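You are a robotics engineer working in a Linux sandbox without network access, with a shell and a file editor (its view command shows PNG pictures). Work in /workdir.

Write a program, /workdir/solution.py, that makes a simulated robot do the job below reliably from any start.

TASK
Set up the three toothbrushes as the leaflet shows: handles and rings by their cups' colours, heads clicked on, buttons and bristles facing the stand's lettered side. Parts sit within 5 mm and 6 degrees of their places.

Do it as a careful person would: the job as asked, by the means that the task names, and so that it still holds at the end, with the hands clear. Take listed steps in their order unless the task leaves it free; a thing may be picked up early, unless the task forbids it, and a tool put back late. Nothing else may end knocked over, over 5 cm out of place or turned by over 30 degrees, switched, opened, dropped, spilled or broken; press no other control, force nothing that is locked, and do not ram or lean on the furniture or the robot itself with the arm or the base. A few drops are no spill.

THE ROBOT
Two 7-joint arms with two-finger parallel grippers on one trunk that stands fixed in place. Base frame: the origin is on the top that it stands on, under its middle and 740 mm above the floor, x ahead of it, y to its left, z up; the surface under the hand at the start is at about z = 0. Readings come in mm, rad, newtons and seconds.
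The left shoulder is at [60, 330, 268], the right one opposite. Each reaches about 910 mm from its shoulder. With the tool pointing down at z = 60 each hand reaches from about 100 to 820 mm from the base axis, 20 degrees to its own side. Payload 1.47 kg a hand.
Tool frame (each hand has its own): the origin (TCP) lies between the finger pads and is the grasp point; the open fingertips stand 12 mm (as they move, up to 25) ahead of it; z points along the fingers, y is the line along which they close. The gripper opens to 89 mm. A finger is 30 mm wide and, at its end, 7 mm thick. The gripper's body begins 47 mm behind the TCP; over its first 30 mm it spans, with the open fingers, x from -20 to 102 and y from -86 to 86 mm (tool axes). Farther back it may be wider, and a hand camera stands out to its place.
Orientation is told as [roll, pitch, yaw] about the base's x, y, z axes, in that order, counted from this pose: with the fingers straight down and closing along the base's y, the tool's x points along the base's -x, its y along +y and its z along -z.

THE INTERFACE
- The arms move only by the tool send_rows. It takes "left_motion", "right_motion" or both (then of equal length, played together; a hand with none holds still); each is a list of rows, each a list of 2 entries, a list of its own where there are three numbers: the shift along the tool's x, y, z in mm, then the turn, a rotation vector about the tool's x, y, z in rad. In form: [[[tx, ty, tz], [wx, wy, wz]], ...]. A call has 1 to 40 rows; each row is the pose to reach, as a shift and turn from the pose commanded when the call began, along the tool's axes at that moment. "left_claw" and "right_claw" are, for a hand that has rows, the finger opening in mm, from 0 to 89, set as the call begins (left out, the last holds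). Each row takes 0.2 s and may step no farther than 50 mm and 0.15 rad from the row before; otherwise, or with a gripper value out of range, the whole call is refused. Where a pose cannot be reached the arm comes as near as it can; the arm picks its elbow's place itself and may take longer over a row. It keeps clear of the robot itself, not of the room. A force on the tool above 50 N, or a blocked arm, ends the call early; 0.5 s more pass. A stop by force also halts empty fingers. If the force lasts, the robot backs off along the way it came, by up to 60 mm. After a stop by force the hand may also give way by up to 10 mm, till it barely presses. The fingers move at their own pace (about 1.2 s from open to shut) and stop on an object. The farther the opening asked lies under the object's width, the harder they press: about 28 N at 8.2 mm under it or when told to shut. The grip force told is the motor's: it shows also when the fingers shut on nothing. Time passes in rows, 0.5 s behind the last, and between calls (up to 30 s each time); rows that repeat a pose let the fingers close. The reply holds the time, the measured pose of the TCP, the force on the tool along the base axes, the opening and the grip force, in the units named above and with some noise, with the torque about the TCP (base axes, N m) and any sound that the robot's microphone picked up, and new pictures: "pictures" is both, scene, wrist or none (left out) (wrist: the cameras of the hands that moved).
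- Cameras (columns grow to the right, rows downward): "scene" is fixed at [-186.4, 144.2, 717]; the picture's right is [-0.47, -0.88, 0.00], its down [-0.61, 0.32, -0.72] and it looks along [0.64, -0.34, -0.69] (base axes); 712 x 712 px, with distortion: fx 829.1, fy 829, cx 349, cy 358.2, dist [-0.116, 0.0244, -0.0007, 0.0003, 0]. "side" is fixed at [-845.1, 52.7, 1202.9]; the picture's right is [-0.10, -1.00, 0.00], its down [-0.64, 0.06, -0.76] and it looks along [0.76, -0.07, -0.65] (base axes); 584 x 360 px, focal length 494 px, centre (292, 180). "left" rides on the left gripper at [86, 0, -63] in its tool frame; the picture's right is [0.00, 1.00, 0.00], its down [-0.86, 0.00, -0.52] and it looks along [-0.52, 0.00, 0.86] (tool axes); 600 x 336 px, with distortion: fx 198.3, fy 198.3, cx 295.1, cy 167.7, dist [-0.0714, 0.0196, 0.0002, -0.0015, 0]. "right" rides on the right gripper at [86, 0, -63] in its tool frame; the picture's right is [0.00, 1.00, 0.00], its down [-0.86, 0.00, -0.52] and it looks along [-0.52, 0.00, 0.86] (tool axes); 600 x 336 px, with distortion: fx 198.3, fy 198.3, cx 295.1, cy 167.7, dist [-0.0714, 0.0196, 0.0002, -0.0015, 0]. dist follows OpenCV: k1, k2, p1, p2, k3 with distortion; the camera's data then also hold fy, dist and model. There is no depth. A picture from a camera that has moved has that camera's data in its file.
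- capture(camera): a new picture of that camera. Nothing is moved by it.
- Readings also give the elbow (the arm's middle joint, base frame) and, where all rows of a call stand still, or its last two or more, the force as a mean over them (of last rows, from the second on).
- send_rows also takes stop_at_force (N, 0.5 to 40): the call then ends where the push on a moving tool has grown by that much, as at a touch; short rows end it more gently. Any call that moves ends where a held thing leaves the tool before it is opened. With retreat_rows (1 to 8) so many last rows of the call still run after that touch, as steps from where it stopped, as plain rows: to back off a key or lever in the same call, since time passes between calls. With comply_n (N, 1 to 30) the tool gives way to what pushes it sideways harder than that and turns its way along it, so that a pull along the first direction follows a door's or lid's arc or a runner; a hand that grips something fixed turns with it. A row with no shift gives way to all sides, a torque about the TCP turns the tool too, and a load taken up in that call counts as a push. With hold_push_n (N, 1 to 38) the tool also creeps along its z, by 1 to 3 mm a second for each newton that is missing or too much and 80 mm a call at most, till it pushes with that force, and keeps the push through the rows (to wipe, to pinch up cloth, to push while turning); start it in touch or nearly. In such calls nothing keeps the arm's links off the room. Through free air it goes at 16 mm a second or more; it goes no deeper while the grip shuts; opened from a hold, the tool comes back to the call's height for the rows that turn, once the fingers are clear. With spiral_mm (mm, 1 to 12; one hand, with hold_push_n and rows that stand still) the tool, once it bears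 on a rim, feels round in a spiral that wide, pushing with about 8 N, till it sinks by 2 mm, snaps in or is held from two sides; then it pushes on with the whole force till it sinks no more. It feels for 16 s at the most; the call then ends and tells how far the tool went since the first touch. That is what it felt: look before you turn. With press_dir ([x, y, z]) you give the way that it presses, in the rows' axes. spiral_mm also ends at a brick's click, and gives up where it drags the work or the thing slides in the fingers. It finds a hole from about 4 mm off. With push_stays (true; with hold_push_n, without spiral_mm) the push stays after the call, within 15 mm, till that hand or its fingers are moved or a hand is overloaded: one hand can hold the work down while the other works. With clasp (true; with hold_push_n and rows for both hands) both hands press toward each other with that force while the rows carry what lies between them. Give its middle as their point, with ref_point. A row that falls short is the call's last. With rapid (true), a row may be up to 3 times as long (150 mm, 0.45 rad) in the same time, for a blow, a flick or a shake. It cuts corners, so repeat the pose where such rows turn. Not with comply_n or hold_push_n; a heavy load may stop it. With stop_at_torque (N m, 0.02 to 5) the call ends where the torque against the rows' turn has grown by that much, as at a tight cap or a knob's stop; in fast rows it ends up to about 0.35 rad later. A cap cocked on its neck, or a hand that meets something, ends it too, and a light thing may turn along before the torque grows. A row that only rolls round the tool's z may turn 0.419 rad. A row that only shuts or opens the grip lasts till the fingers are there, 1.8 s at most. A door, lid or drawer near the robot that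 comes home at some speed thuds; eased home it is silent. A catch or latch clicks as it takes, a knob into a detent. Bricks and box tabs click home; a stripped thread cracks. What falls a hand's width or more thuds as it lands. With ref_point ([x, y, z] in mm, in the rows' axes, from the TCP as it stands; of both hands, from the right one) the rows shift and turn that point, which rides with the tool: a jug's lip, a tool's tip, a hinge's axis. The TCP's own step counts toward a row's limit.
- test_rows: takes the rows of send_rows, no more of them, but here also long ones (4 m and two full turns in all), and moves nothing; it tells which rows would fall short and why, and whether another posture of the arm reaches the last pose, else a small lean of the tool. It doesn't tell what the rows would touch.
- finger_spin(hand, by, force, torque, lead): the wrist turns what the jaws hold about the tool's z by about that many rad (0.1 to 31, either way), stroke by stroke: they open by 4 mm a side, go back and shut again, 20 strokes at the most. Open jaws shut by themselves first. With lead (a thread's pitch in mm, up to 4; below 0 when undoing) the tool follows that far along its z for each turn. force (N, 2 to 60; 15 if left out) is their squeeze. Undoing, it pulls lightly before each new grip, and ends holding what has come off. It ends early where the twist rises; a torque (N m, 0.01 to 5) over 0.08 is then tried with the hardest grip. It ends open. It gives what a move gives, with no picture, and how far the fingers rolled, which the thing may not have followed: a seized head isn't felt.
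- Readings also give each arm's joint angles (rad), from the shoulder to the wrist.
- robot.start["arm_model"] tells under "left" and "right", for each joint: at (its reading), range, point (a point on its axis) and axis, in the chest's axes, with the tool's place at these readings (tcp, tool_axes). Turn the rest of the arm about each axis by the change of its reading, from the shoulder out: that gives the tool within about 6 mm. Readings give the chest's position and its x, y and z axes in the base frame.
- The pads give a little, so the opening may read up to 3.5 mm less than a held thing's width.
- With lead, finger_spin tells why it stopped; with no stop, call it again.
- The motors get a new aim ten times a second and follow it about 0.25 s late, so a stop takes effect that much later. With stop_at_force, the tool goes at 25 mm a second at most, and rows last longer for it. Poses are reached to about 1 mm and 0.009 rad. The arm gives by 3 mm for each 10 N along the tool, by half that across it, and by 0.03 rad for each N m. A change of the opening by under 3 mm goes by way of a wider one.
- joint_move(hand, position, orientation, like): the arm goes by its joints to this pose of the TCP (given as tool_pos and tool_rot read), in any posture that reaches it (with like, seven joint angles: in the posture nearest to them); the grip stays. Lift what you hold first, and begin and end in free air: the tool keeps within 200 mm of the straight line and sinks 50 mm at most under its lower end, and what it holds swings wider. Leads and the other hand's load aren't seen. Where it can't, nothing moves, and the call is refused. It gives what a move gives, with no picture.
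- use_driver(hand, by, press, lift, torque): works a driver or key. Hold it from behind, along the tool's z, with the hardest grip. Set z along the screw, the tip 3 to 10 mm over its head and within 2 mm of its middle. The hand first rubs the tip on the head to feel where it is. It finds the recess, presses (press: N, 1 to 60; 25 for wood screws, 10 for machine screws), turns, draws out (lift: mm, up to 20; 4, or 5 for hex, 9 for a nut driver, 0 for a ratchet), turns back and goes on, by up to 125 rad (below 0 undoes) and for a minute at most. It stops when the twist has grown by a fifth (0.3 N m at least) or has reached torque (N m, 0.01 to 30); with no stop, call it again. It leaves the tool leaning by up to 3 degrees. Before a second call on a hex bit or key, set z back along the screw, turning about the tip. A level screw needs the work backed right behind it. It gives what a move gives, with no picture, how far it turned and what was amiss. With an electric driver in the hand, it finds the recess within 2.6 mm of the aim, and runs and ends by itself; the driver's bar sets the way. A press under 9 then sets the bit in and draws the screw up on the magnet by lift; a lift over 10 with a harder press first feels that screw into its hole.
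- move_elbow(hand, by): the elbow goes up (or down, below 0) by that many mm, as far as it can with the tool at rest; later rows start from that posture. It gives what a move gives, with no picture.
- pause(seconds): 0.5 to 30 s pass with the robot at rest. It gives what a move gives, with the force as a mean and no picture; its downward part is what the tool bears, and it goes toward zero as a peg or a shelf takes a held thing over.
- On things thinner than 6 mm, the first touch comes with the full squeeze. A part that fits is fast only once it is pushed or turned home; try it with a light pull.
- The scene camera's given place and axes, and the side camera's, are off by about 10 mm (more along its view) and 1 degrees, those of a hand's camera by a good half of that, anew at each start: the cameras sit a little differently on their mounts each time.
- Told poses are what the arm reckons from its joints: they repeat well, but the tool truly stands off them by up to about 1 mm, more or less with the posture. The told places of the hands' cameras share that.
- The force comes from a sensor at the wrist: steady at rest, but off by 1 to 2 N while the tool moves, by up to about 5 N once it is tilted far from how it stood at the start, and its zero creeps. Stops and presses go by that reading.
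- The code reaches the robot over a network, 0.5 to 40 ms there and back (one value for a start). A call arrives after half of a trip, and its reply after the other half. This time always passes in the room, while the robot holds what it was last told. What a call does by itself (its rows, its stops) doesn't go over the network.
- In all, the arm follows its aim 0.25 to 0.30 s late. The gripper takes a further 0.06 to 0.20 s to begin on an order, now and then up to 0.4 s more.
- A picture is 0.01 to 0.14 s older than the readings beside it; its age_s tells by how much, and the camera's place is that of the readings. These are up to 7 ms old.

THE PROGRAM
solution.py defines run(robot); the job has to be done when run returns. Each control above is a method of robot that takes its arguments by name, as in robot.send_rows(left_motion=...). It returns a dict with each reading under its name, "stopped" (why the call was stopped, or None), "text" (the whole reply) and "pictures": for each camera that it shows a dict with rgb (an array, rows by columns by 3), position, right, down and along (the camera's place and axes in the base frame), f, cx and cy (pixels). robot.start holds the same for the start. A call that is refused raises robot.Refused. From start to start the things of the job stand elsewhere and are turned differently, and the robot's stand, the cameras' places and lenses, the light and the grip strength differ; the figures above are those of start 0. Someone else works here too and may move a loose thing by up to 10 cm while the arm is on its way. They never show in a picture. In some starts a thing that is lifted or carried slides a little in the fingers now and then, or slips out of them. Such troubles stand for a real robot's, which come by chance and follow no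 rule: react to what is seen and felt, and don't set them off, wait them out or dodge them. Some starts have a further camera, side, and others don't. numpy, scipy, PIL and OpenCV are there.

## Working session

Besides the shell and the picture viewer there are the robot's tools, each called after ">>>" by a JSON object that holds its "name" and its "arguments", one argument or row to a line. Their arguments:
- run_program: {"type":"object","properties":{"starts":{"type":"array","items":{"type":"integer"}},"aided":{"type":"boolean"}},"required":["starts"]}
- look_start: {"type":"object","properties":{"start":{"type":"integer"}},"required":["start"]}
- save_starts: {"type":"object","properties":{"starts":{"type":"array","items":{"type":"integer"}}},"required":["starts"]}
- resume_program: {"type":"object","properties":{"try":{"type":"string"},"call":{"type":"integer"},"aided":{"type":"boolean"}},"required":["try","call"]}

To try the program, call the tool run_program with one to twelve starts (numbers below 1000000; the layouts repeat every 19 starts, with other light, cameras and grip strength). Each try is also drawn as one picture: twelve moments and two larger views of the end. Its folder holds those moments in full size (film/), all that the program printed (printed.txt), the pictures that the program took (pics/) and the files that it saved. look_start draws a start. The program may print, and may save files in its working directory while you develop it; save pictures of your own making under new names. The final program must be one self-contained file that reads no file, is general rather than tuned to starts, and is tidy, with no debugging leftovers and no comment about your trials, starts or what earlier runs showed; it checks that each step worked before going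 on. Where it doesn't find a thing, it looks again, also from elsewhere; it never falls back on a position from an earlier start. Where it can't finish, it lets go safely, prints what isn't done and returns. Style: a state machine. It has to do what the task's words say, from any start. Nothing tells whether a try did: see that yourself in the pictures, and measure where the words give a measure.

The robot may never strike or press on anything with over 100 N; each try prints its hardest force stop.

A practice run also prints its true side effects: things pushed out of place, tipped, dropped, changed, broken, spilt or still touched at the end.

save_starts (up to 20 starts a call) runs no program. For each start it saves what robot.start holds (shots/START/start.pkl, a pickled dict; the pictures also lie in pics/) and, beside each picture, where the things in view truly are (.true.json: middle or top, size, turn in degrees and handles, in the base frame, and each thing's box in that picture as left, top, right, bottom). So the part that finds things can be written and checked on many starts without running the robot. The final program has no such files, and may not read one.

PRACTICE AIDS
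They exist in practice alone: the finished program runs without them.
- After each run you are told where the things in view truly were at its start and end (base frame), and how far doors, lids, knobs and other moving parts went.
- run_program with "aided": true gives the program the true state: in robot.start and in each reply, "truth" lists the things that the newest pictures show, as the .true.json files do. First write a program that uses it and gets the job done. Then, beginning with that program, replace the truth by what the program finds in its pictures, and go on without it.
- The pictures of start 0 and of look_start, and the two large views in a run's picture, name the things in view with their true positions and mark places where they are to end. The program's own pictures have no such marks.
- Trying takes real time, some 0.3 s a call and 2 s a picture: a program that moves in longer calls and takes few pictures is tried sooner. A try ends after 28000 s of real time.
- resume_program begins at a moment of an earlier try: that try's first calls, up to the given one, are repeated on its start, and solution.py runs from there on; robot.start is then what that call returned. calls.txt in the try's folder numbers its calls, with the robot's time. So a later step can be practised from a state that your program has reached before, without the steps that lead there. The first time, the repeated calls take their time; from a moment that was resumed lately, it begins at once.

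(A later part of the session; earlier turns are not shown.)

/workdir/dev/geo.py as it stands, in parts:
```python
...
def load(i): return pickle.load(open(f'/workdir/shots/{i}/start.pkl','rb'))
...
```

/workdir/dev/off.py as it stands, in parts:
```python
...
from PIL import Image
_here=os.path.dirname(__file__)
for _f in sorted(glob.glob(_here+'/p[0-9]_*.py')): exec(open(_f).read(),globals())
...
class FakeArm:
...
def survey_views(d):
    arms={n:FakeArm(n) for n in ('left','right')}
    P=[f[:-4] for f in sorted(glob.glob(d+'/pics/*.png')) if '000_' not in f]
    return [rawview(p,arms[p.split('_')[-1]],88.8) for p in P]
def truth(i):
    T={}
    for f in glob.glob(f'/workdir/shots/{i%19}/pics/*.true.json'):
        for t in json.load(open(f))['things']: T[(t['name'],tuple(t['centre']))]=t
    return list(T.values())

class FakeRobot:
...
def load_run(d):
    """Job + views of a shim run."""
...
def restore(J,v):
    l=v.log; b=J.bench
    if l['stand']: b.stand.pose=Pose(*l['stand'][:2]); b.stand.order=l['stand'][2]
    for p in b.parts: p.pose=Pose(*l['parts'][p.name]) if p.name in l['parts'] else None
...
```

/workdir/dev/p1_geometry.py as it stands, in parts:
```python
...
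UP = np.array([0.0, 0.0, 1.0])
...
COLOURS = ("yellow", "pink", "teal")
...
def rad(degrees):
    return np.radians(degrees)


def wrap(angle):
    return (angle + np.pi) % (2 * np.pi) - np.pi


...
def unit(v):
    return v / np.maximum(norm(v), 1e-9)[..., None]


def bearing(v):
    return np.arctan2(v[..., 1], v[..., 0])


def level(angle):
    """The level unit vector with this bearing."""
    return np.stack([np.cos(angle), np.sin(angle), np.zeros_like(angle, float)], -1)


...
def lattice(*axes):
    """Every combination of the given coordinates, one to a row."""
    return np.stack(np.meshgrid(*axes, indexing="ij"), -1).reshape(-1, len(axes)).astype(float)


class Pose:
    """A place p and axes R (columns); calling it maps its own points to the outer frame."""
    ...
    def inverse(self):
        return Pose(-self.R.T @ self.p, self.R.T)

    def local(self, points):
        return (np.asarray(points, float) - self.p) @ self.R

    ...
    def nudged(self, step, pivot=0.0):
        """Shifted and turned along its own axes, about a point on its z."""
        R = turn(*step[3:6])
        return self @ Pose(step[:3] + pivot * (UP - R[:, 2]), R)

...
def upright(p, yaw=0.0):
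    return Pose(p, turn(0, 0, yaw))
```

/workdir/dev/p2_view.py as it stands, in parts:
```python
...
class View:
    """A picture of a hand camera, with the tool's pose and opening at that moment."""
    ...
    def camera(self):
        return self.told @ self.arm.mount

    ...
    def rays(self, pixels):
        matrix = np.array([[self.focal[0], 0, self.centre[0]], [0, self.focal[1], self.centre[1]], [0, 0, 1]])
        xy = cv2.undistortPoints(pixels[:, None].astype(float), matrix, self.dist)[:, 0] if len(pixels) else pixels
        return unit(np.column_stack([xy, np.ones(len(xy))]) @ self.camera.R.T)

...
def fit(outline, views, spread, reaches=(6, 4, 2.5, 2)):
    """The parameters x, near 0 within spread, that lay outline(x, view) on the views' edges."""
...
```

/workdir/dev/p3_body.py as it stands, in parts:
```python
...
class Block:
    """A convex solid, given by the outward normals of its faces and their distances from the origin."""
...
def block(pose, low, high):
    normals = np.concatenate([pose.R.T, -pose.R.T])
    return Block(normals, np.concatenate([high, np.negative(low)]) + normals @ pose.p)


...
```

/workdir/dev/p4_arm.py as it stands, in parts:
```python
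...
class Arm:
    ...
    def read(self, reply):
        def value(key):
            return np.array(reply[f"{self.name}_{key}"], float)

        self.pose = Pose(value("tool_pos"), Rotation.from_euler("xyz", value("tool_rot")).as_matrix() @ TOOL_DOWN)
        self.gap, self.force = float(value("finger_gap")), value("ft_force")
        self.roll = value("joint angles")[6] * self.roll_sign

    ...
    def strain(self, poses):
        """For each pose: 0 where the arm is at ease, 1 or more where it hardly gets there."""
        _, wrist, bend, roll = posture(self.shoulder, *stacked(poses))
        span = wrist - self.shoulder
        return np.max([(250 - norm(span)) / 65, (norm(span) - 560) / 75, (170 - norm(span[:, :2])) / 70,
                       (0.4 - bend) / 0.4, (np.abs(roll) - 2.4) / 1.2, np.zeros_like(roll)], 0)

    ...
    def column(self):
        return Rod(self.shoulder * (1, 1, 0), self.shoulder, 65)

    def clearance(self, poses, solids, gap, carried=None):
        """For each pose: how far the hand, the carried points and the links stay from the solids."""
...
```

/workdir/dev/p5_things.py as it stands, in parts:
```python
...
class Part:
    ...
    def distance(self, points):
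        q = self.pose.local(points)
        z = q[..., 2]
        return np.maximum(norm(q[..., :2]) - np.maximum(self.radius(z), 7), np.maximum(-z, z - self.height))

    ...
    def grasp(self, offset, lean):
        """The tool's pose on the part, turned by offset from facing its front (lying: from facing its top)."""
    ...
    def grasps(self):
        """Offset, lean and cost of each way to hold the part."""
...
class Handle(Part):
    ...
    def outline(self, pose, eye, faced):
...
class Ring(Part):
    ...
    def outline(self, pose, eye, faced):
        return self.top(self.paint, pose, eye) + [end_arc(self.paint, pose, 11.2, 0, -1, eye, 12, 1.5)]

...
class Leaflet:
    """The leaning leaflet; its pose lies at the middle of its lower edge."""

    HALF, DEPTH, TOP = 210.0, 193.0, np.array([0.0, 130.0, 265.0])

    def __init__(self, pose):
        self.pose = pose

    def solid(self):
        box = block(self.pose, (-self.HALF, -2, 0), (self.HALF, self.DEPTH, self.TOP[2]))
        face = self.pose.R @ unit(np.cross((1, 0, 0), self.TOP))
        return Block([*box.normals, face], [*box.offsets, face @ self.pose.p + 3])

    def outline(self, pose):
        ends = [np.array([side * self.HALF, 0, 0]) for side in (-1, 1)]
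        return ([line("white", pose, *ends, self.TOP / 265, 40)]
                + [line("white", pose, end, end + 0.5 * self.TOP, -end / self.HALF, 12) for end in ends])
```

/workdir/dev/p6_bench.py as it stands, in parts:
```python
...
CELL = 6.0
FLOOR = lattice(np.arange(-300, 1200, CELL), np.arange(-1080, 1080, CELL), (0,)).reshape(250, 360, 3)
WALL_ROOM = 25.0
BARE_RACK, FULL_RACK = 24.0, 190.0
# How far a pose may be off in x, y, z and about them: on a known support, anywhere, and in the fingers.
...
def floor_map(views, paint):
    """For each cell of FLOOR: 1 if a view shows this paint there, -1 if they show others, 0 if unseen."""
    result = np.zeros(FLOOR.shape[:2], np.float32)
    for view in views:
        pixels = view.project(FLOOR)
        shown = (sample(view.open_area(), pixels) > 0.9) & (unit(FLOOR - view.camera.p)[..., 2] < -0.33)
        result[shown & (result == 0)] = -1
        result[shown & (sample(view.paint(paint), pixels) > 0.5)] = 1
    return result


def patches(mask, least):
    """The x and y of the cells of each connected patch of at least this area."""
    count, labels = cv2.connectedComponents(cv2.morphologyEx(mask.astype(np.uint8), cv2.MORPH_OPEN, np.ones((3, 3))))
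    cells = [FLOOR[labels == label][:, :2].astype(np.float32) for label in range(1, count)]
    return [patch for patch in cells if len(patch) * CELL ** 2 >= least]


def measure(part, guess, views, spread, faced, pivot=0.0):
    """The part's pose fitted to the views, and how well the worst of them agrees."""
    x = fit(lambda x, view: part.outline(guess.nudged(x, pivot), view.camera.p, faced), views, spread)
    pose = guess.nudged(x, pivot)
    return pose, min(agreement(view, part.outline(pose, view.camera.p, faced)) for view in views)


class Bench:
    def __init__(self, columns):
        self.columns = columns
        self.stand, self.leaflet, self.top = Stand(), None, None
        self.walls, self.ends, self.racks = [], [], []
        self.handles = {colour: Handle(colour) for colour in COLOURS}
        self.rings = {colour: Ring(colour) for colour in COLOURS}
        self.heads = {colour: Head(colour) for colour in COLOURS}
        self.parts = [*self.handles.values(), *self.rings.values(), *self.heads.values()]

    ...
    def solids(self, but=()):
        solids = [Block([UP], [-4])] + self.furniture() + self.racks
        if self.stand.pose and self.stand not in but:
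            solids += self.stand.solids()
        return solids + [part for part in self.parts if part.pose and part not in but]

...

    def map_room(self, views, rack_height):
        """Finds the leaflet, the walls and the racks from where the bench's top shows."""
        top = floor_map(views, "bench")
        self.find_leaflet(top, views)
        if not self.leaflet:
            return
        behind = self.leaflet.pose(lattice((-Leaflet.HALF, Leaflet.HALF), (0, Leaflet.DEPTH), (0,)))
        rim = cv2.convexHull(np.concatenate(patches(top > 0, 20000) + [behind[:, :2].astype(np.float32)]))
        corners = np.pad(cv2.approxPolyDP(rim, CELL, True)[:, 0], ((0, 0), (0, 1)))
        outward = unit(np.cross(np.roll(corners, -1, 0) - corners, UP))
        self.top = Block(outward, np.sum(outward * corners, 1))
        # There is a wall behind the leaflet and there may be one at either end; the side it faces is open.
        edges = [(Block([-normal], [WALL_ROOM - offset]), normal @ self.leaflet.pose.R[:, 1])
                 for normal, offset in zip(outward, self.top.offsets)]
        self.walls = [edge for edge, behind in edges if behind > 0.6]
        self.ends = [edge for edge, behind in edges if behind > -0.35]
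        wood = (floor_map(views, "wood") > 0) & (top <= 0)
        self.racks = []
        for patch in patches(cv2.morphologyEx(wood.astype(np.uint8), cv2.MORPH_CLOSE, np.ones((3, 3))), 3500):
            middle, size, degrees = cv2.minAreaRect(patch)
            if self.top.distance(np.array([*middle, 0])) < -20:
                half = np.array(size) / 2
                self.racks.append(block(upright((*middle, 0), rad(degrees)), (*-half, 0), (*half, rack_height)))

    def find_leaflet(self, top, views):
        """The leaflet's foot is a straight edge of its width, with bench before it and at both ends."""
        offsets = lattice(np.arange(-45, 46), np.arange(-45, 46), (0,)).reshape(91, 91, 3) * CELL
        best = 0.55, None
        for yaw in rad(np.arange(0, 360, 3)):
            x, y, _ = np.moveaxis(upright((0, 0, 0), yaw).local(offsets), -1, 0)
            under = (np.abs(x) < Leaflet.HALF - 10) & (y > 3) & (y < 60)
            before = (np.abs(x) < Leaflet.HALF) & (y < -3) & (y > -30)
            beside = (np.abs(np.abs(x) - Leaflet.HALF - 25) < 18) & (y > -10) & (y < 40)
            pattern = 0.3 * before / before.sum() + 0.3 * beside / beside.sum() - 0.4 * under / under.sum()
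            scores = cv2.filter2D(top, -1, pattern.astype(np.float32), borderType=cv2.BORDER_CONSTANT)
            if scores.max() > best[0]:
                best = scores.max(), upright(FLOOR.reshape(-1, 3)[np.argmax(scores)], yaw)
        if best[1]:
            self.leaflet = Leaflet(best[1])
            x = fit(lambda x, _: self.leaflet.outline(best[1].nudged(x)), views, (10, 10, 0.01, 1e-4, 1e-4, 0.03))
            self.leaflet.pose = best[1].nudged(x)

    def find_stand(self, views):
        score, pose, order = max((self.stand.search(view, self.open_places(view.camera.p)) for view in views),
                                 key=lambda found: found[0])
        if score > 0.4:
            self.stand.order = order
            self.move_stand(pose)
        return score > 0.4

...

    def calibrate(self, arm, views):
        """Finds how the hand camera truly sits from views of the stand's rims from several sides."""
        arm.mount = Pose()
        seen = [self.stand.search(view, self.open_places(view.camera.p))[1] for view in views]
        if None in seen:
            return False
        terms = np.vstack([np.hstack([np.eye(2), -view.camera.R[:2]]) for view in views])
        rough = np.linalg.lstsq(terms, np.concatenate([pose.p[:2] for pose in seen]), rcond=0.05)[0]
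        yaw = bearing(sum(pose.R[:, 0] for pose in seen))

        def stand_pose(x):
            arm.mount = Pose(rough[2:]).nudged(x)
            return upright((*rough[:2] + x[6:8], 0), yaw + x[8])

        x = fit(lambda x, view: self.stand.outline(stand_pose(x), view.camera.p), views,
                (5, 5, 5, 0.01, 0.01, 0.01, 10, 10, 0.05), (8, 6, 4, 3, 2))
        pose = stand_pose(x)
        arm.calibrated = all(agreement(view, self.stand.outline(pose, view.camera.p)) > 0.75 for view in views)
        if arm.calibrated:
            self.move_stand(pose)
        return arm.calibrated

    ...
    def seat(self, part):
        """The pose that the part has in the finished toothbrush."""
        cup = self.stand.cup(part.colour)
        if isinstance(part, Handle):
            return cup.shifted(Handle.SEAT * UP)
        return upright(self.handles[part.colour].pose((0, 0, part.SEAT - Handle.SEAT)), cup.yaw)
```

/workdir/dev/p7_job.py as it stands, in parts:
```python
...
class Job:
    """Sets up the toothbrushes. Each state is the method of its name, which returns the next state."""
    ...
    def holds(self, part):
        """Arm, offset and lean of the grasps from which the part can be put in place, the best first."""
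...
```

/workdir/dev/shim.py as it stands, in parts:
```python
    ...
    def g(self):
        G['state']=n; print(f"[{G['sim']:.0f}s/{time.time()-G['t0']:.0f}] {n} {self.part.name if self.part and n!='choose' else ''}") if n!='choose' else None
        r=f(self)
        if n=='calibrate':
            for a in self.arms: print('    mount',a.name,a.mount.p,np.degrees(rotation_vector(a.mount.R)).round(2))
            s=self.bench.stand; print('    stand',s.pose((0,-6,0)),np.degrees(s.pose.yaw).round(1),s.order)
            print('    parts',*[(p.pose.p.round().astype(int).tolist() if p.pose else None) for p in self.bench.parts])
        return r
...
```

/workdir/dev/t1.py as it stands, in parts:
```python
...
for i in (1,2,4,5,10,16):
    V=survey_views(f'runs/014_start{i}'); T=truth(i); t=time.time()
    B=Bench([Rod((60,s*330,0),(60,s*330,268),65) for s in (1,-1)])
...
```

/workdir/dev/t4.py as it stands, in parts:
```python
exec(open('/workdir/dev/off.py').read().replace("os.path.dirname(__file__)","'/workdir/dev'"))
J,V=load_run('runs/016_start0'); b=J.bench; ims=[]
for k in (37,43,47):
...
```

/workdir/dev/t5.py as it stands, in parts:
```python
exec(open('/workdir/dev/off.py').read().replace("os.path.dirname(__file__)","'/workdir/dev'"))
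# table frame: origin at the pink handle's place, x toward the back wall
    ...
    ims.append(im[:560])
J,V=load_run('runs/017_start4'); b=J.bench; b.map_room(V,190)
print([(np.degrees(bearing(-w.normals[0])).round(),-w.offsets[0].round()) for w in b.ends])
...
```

View /tmp/a.png

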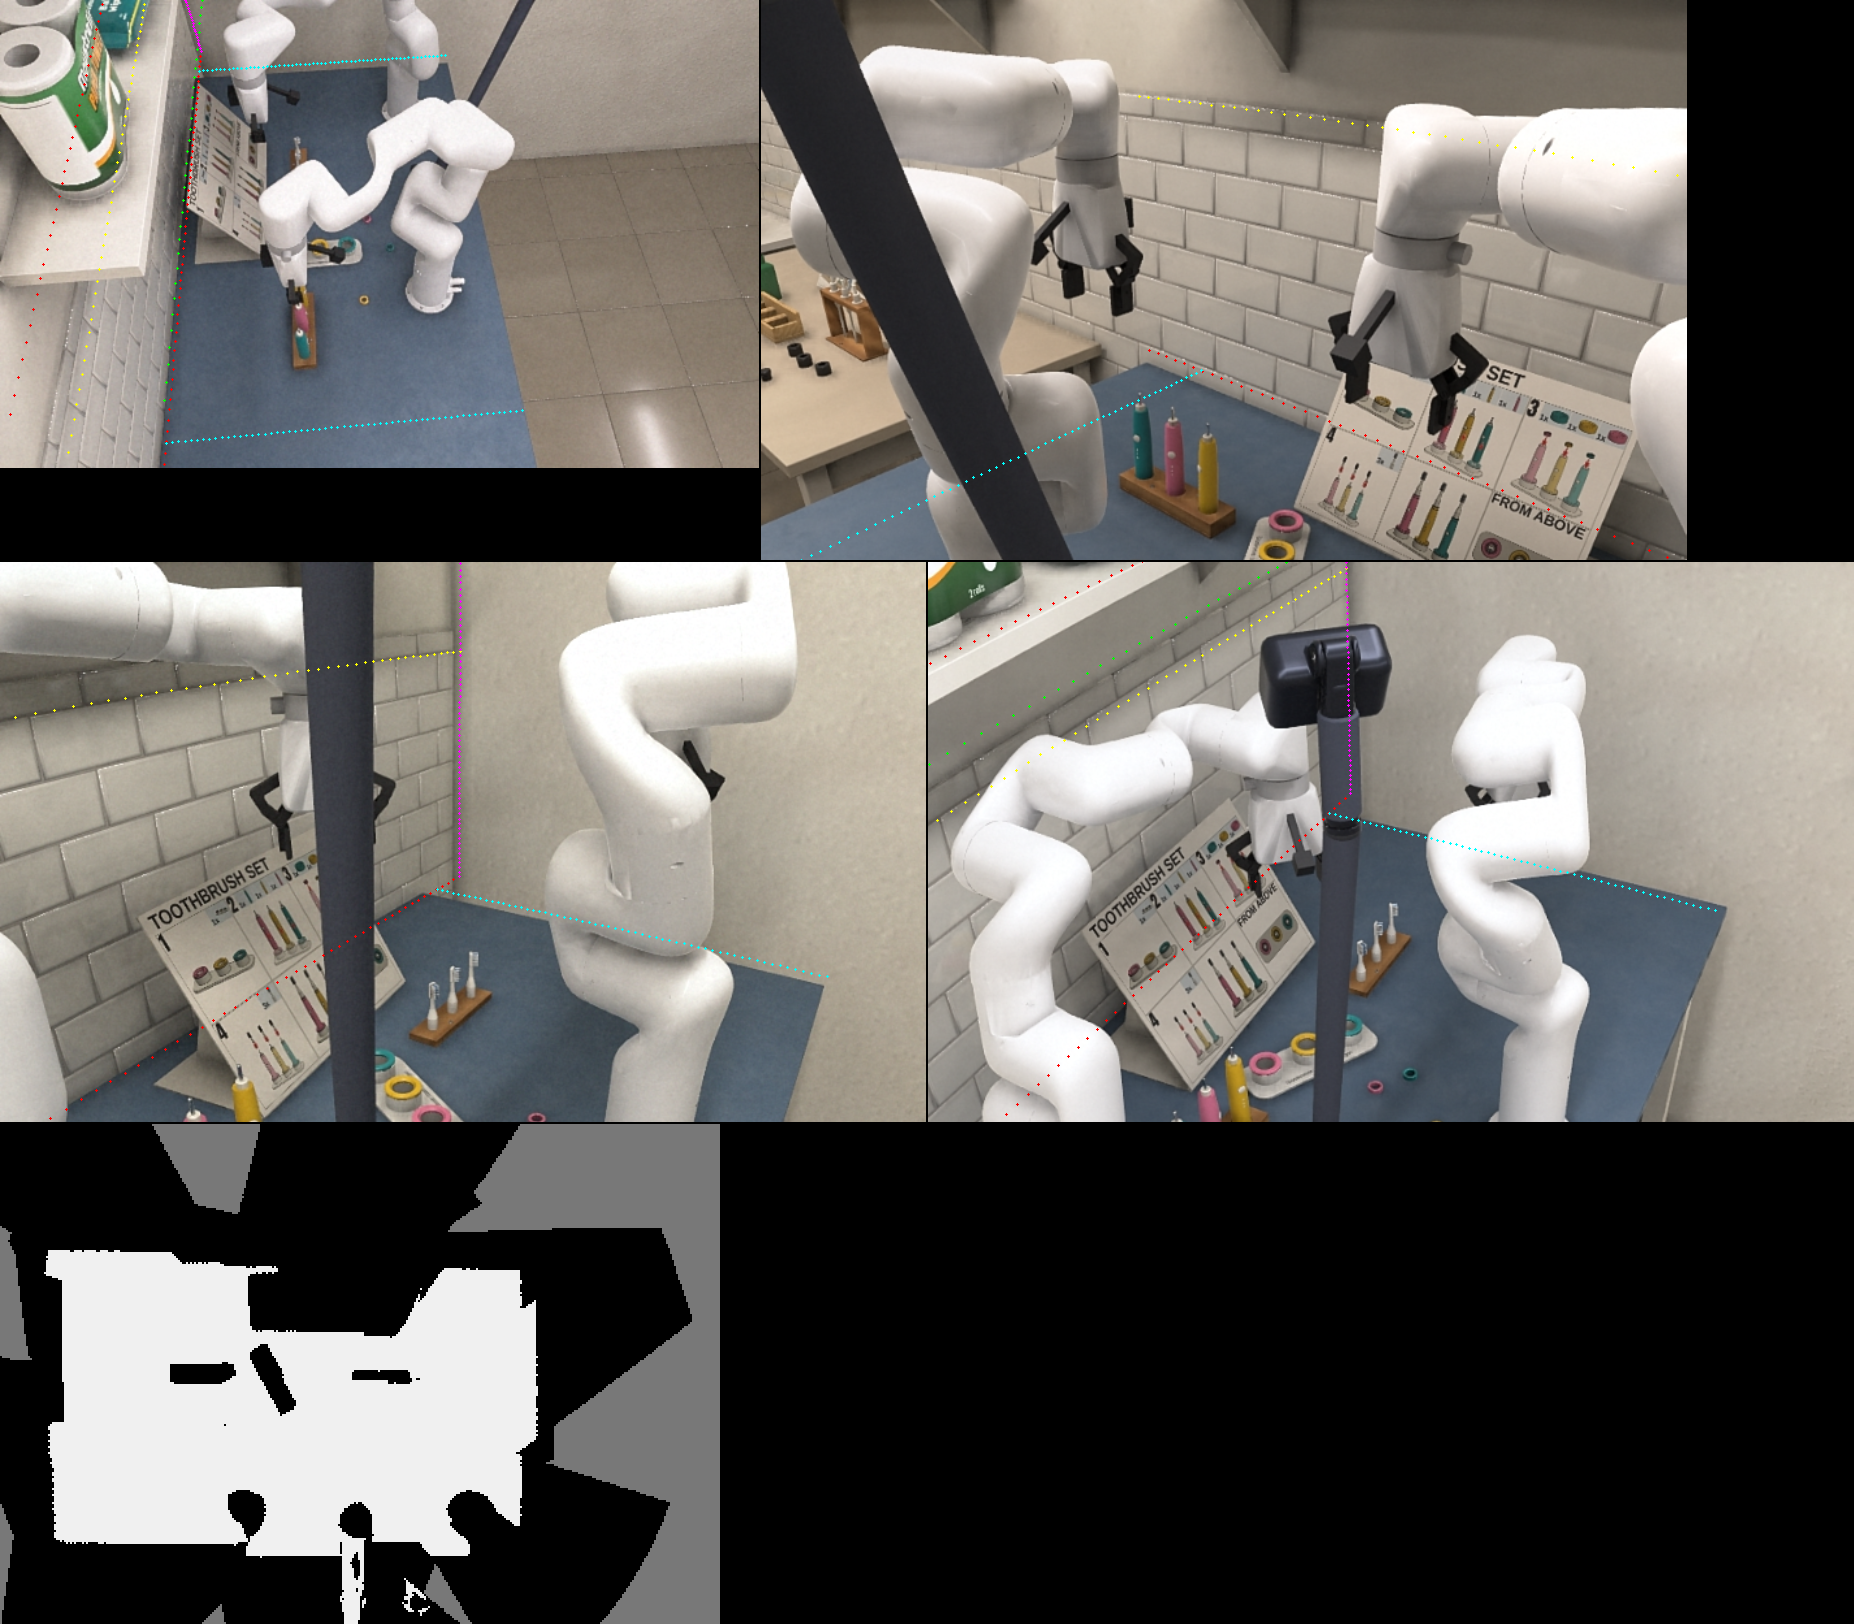

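```bash
cd /workdir; cat >> dev/off.py <<'EOF'
def table(i):
    T={t['name']:np.array(t['centre'],float)*(1,1,0) for t in truth(i)}
    return upright(T['pink toothbrush handle'],bearing(T['teal toothbrush handle']-T['yellow toothbrush handle'])-np.pi/2)
def startview(i,k):
    c=pickle.load(open(f'/workdir/shots/{i}/start.pkl','rb'))['pictures'][k]; a=FakeArm(); a.pose=Pose(); a.gap=0; return View(c,a)
EOF
cat > dev/t6.py <<'EOF'
exec(open('/workdir/dev/off.py').read().replace("os.path.dirname(__file__)","'/workdir/dev'"))
def ray(i,k,px):
    v=startview(i,k); t=table(i); return t.local(v.camera.p), v.rays(np.array([px])/1.3)[0]@t.R
def tri(a,b):
    A=np.array([[a[1][0],-b[1][0]],[a[1][2],-b[1][2]]]); s=np.linalg.solve(A,(b[0]-a[0])[[0,2]]); return a[0]+s[0]*a[1]
print('shelf top front',tri(ray(8,'side',(140,265)),ray(6,'scene',(2,106))))
o,d=ray(4,'scene',(526,68)); print('bracket foot',o+d*(355-o[0])/d[0])
o,d=ray(4,'scene',(230,22)); print('bracket foot',o+d*(355-o[0])/d[0])
o,d=ray(5,'scene',(455,320)); print('wall corner',o,d,o+d*(355-o[0])/d[0])
# leaflet corners
for i,k,px in ((6,'scene',((155,370),(293,238),(262,525),(388,371))),(5,'scene',((140,360),(268,552)))):
    T=[t for t in truth(i) if t['name']=='leaflet'][0]; L=upright(np.array(T['centre'],float)*(1,1,0),rad(T['yaw'])); v=startview(i,k); print(T['size'])
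    for p in px:
        o=L.local(v.camera.p); d=v.rays(np.array([p])/1.3)[0]@L.R
        print(i,p,[ (o+d*(x-o[0])/d[0]).round() for x in (-210,210)])
EOF
python3 dev/t6.py
```

```text
shelf top front [171.8  234.04 767.41]
bracket foot [355.    74.83 566.95]
bracket foot [355.   862.62 618.92]
wall corner [-519.86  375.05  609.  ] [ 0.48 -0.81 -0.34] [  355.   -1096.57   -13.74]
[420.0, 193.0, 265.0]
6 (155, 370) [array([-210.,   43.,  277.]), array([ 210.,  430., -102.])]
6 (293, 238) [array([-210., -215.,  544.]), array([210.,  63., 277.])]
6 (262, 525) [array([-210., -106.,   31.]), array([ 210.,  218., -450.])]
6 (388, 371) [array([-210., -337.,  384.]), array([ 210., -109.,   50.])]
[420.0, 193.0, 265.0]
5 (140, 360) [array([-210.,   64.,  258.]), array([210., 541.,  15.])]
5 (268, 552) [array([-210.,  -91.,   13.]), array([ 210.,  279., -400.])]
```

```bash
cd /workdir; python3 - <<'EOF'
p='dev/p6_bench.py'; s=open(p).read()
a=s.index('    def map_room(self'); b=s.index('    def find_stand(self')
s=s[:a]+'''    def map_room(self, views, rack_height):
        """Finds the bench's top, the walls round it, and the racks and the leaflet on it."""
        top = floor_map(views, "bench")
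        cells = np.concatenate(patches(top > 0, 13, 20000) + [np.zeros((1, 3))])
        yaw = min(rad(np.arange(-80, 80, 0.5)), key=lambda yaw: np.ptp(cells @ level(yaw)))
        frame = upright((0, 0, 0), yaw)
        low, high = frame.local(cells).min(0), frame.local(cells).max(0)
        self.top = block(frame, low - 1e3 * UP, high + 1e3 * UP)
        # A wall with a shelf on brackets runs behind the bench, and there may be a wall past either end.
        back, left, _ = frame.R.T
        shoulders = [column.a @ left for column in self.columns]
        self.walls = [Block([-back], [10 - high[0]]),
                      Block([-back, -unit(back + UP)], [SHELF_DEPTH - high[0], -(high[0] + SHELF_FOOT) / 2 ** 0.5]),
                      Block([-left], [-max(high[1] + 40, max(shoulders) + 250)]),
                      Block([left], [min(low[1] - 40, min(shoulders) - 250)])]
        wood = cv2.morphologyEx(np.uint8((floor_map(views, "wood") > 0) & (top <= 0)), cv2.MORPH_CLOSE, np.ones((3, 3)))
        self.racks = []
        for patch in patches(wood, 3, 3500):
            middle, size, degrees = cv2.minAreaRect(np.float32(patch[:, :2]))
            if self.top.distance(np.array([*middle, 0])) < -60:
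                half = np.array(size) / 2
                self.racks.append(block(upright((*middle, 0), rad(degrees)), (*-half, 0), (*half, rack_height)))
        self.find_leaflet(top, views, yaw - np.pi / 2)

    def find_leaflet(self, top, views, square):
        """The leaflet's foot is a straight edge of its width, with bench before it and at both ends."""
        offsets = lattice(np.arange(-45, 46), np.arange(-45, 46), (0,)).reshape(91, 91, 3) * CELL
        inside = self.top.distance(FLOOR) < -100
        best = 0.45, None
        for yaw in square + rad(np.arange(-45, 46, 3)):
            x, y, _ = np.moveaxis(upright((0, 0, 0), yaw).local(offsets), -1, 0)
            under = (np.abs(x) < Leaflet.HALF - 10) & (y > 3) & (y < 60)
            before = (np.abs(x) < Leaflet.HALF) & (y < -3) & (y > -30)
            beside = (np.abs(np.abs(x) - Leaflet.HALF - 25) < 18) & (y > -10) & (y < 40)
            pattern = 0.3 * before / before.sum() + 0.3 * beside / beside.sum() - 0.4 * under / under.sum()
            scores = inside * cv2.filter2D(top, -1, np.float32(pattern), borderType=cv2.BORDER_CONSTANT)
            if scores.max() > best[0]:
                best = scores.max(), upright(FLOOR.reshape(-1, 3)[np.argmax(scores)], yaw)
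        if best[1]:
            self.leaflet = Leaflet(best[1])
            x = fit(lambda x, _: self.leaflet.outline(best[1].nudged(x)), views, (10, 10, 0.01, 1e-4, 1e-4, 0.03))
            self.leaflet.pose = best[1].nudged(x)

'''+s[b:]
a=s.index('def patches('); b=s.index('def measure(')
s=s[:a]+'''def patches(mask, width, least):
    """The cells of each connected patch that is so many cells wide and of at least this area."""
    count, labels = cv2.connectedComponents(cv2.morphologyEx(np.uint8(mask), cv2.MORPH_OPEN, np.ones((width, width))))
    cells = [FLOOR[labels == label] for label in range(1, count)]
    return [patch for patch in cells if len(patch) * CELL ** 2 >= least]


'''+s[b:]
s=s.replace("WALL_ROOM = 25.0\n","SHELF_DEPTH, SHELF_FOOT = 190.0, 510.0\n").replace("self.walls, self.ends, self.racks = [], [], []","self.walls, self.racks = [], []")
s=s.replace("[..., 2] < -0.33)","[..., 2] < -0.4)")
open(p,'w').write(s)
p='dev/p5_things.py'; s=open(p).read()
s=s.replace("np.array([0.0, 130.0, 265.0])","np.array([0.0, 153.0, 265.0])")
open(p,'w').write(s)
EOF
cat > dev/t2.py <<'EOF'
exec(open('/workdir/dev/off.py').read().replace("os.path.dirname(__file__)","'/workdir/dev'"))
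def rep(i,J,V):
    b=J.bench; b.map_room(V,24); t=table(i); T=[x for x in truth(i) if x['name']=='leaflet'][0]
    L=upright(np.array(T['centre'])*(1,1,0),rad(T['yaw']))
    print(i,'yaw',np.degrees(bearing(b.top.normals[0])-t.yaw).round(1),'edges',(b.top.offsets-b.top.normals@t.p)[[0,1,3,4]].round(),'leaflet',b.leaflet and (L.local(b.leaflet.pose.p)[:2].round(),np.degrees(wrap(b.leaflet.pose.yaw-L.yaw)).round()),'racks',len(b.racks))
for i in (1,2,4,5,10,16):
    rep(i,Job(FakeRobot(i)),survey_views(f'runs/014_start{i}'))
for d in ('016_start0','017_start1','017_start2','017_start4','017_start5'):
    J,V=load_run('runs/'+d); i=int(d.split('start')[1])
    ms={a:a.mount for a in J.arms}
    for a in J.arms: a.mount=Pose(); a.calibrated=False
    rep(i,J,V[:6])
    if i==4: continue
    for a in J.arms: a.mount=ms[a]; a.calibrated=True
    rep(i,J,[v for v in V if v.log['state'] in ('survey','calibrate')])
    if i==1:
        restore(J,V[-1]); print([p.pose.p.round() for p in J.bench.parts[6:]])
EOF
python3 dev/t2.py | sed 's/np.float..//g;s/array//g'
```

```text
1 yaw 0.0 edges [335. 429. 523. 957.] leaflet (([ -1., -92.]), (-0.0)) racks 2
2 yaw 0.5 edges [333. 448. 540. 991.] leaflet (([ 11., -96.]), (0.0)) racks 2
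4 yaw -3.0 edges [360. 438. 532. 999.] leaflet (([  5., -86.]), (-3.0)) racks 2
5 yaw 0.0 edges [336. 405. 517. 957.] leaflet (([ -1., -97.]), (-0.0)) racks 2
10 yaw 0.0 edges [348. 218. 526. 970.] leaflet (([  4., -98.]), (0.0)) racks 2
16 yaw 0.5 edges [358. 439. 547. 990.] leaflet (([ 18., -83.]), (2.0)) racks 2
0 yaw -0.5 edges [352. 455. 534. 981.] leaflet (([  5., -87.]), (0.0)) racks 2
0 yaw 0.0 edges [340. 441. 525. 972.] leaflet (([ -3., -94.]), (-0.0)) racks 2
1 yaw 0.0 edges [335. 429. 523. 957.] leaflet (([  1., -92.]), (0.0)) racks 2
1 yaw 0.0 edges [335. 429. 511. 957.] leaflet (([  2., -94.]), (-0.0)) racks 2
[([ 442., -294.,   12.]), ([ 443., -356.,   12.]), ([ 441., -413.,   12.])]
2 yaw 0.5 edges [333. 448. 537. 992.] leaflet (([  9., -96.]), (0.0)) racks 2
2 yaw 0.0 edges [340. 432. 517. 964.] leaflet (([ -2., -93.]), (0.0)) racks 2
4 yaw -3.0 edges [ 360.  439.  532. 1002.] leaflet (([  5., -88.]), (-3.0)) racks 2
5 yaw 0.0 edges [336. 405. 517. 957.] leaflet (([ -1., -97.]), (-0.0)) racks 2
5 yaw 0.0 edges [340. 405. 517. 961.] leaflet (([ -2., -96.]), (-0.0)) racks 2
```

```bash
cd /workdir; cat > dev/t7.py <<'EOF'
exec(open('/workdir/dev/off.py').read().replace("os.path.dirname(__file__)","'/workdir/dev'"))
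J,V=load_run('runs/017_start1'); b=J.bench; b.map_room([v for v in V if v.log['state'] in ('survey','calibrate')],24); restore(J,V[-1])
for c in COLOURS: b.handles[c].ringed=True
p=b.parts[6]; J.part=p; print(p.pose.p,np.degrees(p.pose.yaw))
for arm in J.arms:
    G=p.grasps(); poses=[p.grasp(o,l) for o,l,_ in G]; S=J.solids(arm,[p],parked=True)
    print(arm.name,arm.strain(poses)); print(arm.clearance(poses,S,p.OPENING).round())
    print([ (k,type(s).__name__,arm.clearance(poses[:1],[s],p.OPENING).round()) for k,s in enumerate(S) if arm.clearance(poses[:1],[s],p.OPENING)<20])
    S=J.solids(arm,[p,b.handles[p.colour]],parked=True); T=[b.seat(p)@(g.inverse()@p.pose).inverse() for g in poses]
    print(' place',arm.strain(T)); print(arm.clearance(T,S,p.OPENING).round())
    print([ (k,type(s).__name__,arm.clearance(T[:1],[s],p.OPENING).round()) for k,s in enumerate(S) if arm.clearance(T[:1],[s],p.OPENING)<20])
print(J.holds(p))
EOF
python3 dev/t7.py | sed 's/np.float..//g;s/array//g'; grep -A3 'pick head' runs/017_start1/printed.txt | head -8; tail -22 runs/017_start1/calls.txt | head -12
```

```text
[ 442.25 -294.12   12.  ] -123.62587166786726
[246s/284] pick head for the yellow handle
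pick (head for the yellow handle): no hand can get at it
[246s/285] recover head for the yellow handle
[249s/288] pick head for the yellow handle
pick (head for the yellow handle): no hand can get at it
[249s/289] recover head for the yellow handle
[253s/292] pick head for the yellow handle
pick (head for the yellow handle): no hand can get at it
142 228.7 s send_rows
143 230.9 s send_rows
144 232.4 s send_rows
145 232.5 s test_rows
146 235.6 s send_rows
147 236.3 s send_rows
148 237.5 s send_rows
149 240.2 s send_rows
150 241.2 s send_rows
151 242.9 s send_rows
152 244.7 s send_rows
153 245.5 s send_rowsTraceback (most recent call last):
  File "/workdir/dev/t7.py", line 6, in <module>
    G=p.grasps(); poses=[p.grasp(o,l) for o,l,_ in G]; S=J.solids(arm,[p],parked=True)
                                                         ~~~~~~~~^^^^^^^^^^^^^^^^^^^^^
  File "<string>", line 67, in solids
  File "<string>", line 83, in parking
AttributeError: 'Bench' object has no attribute 'ends'. Did you mean: 'heads'?
```

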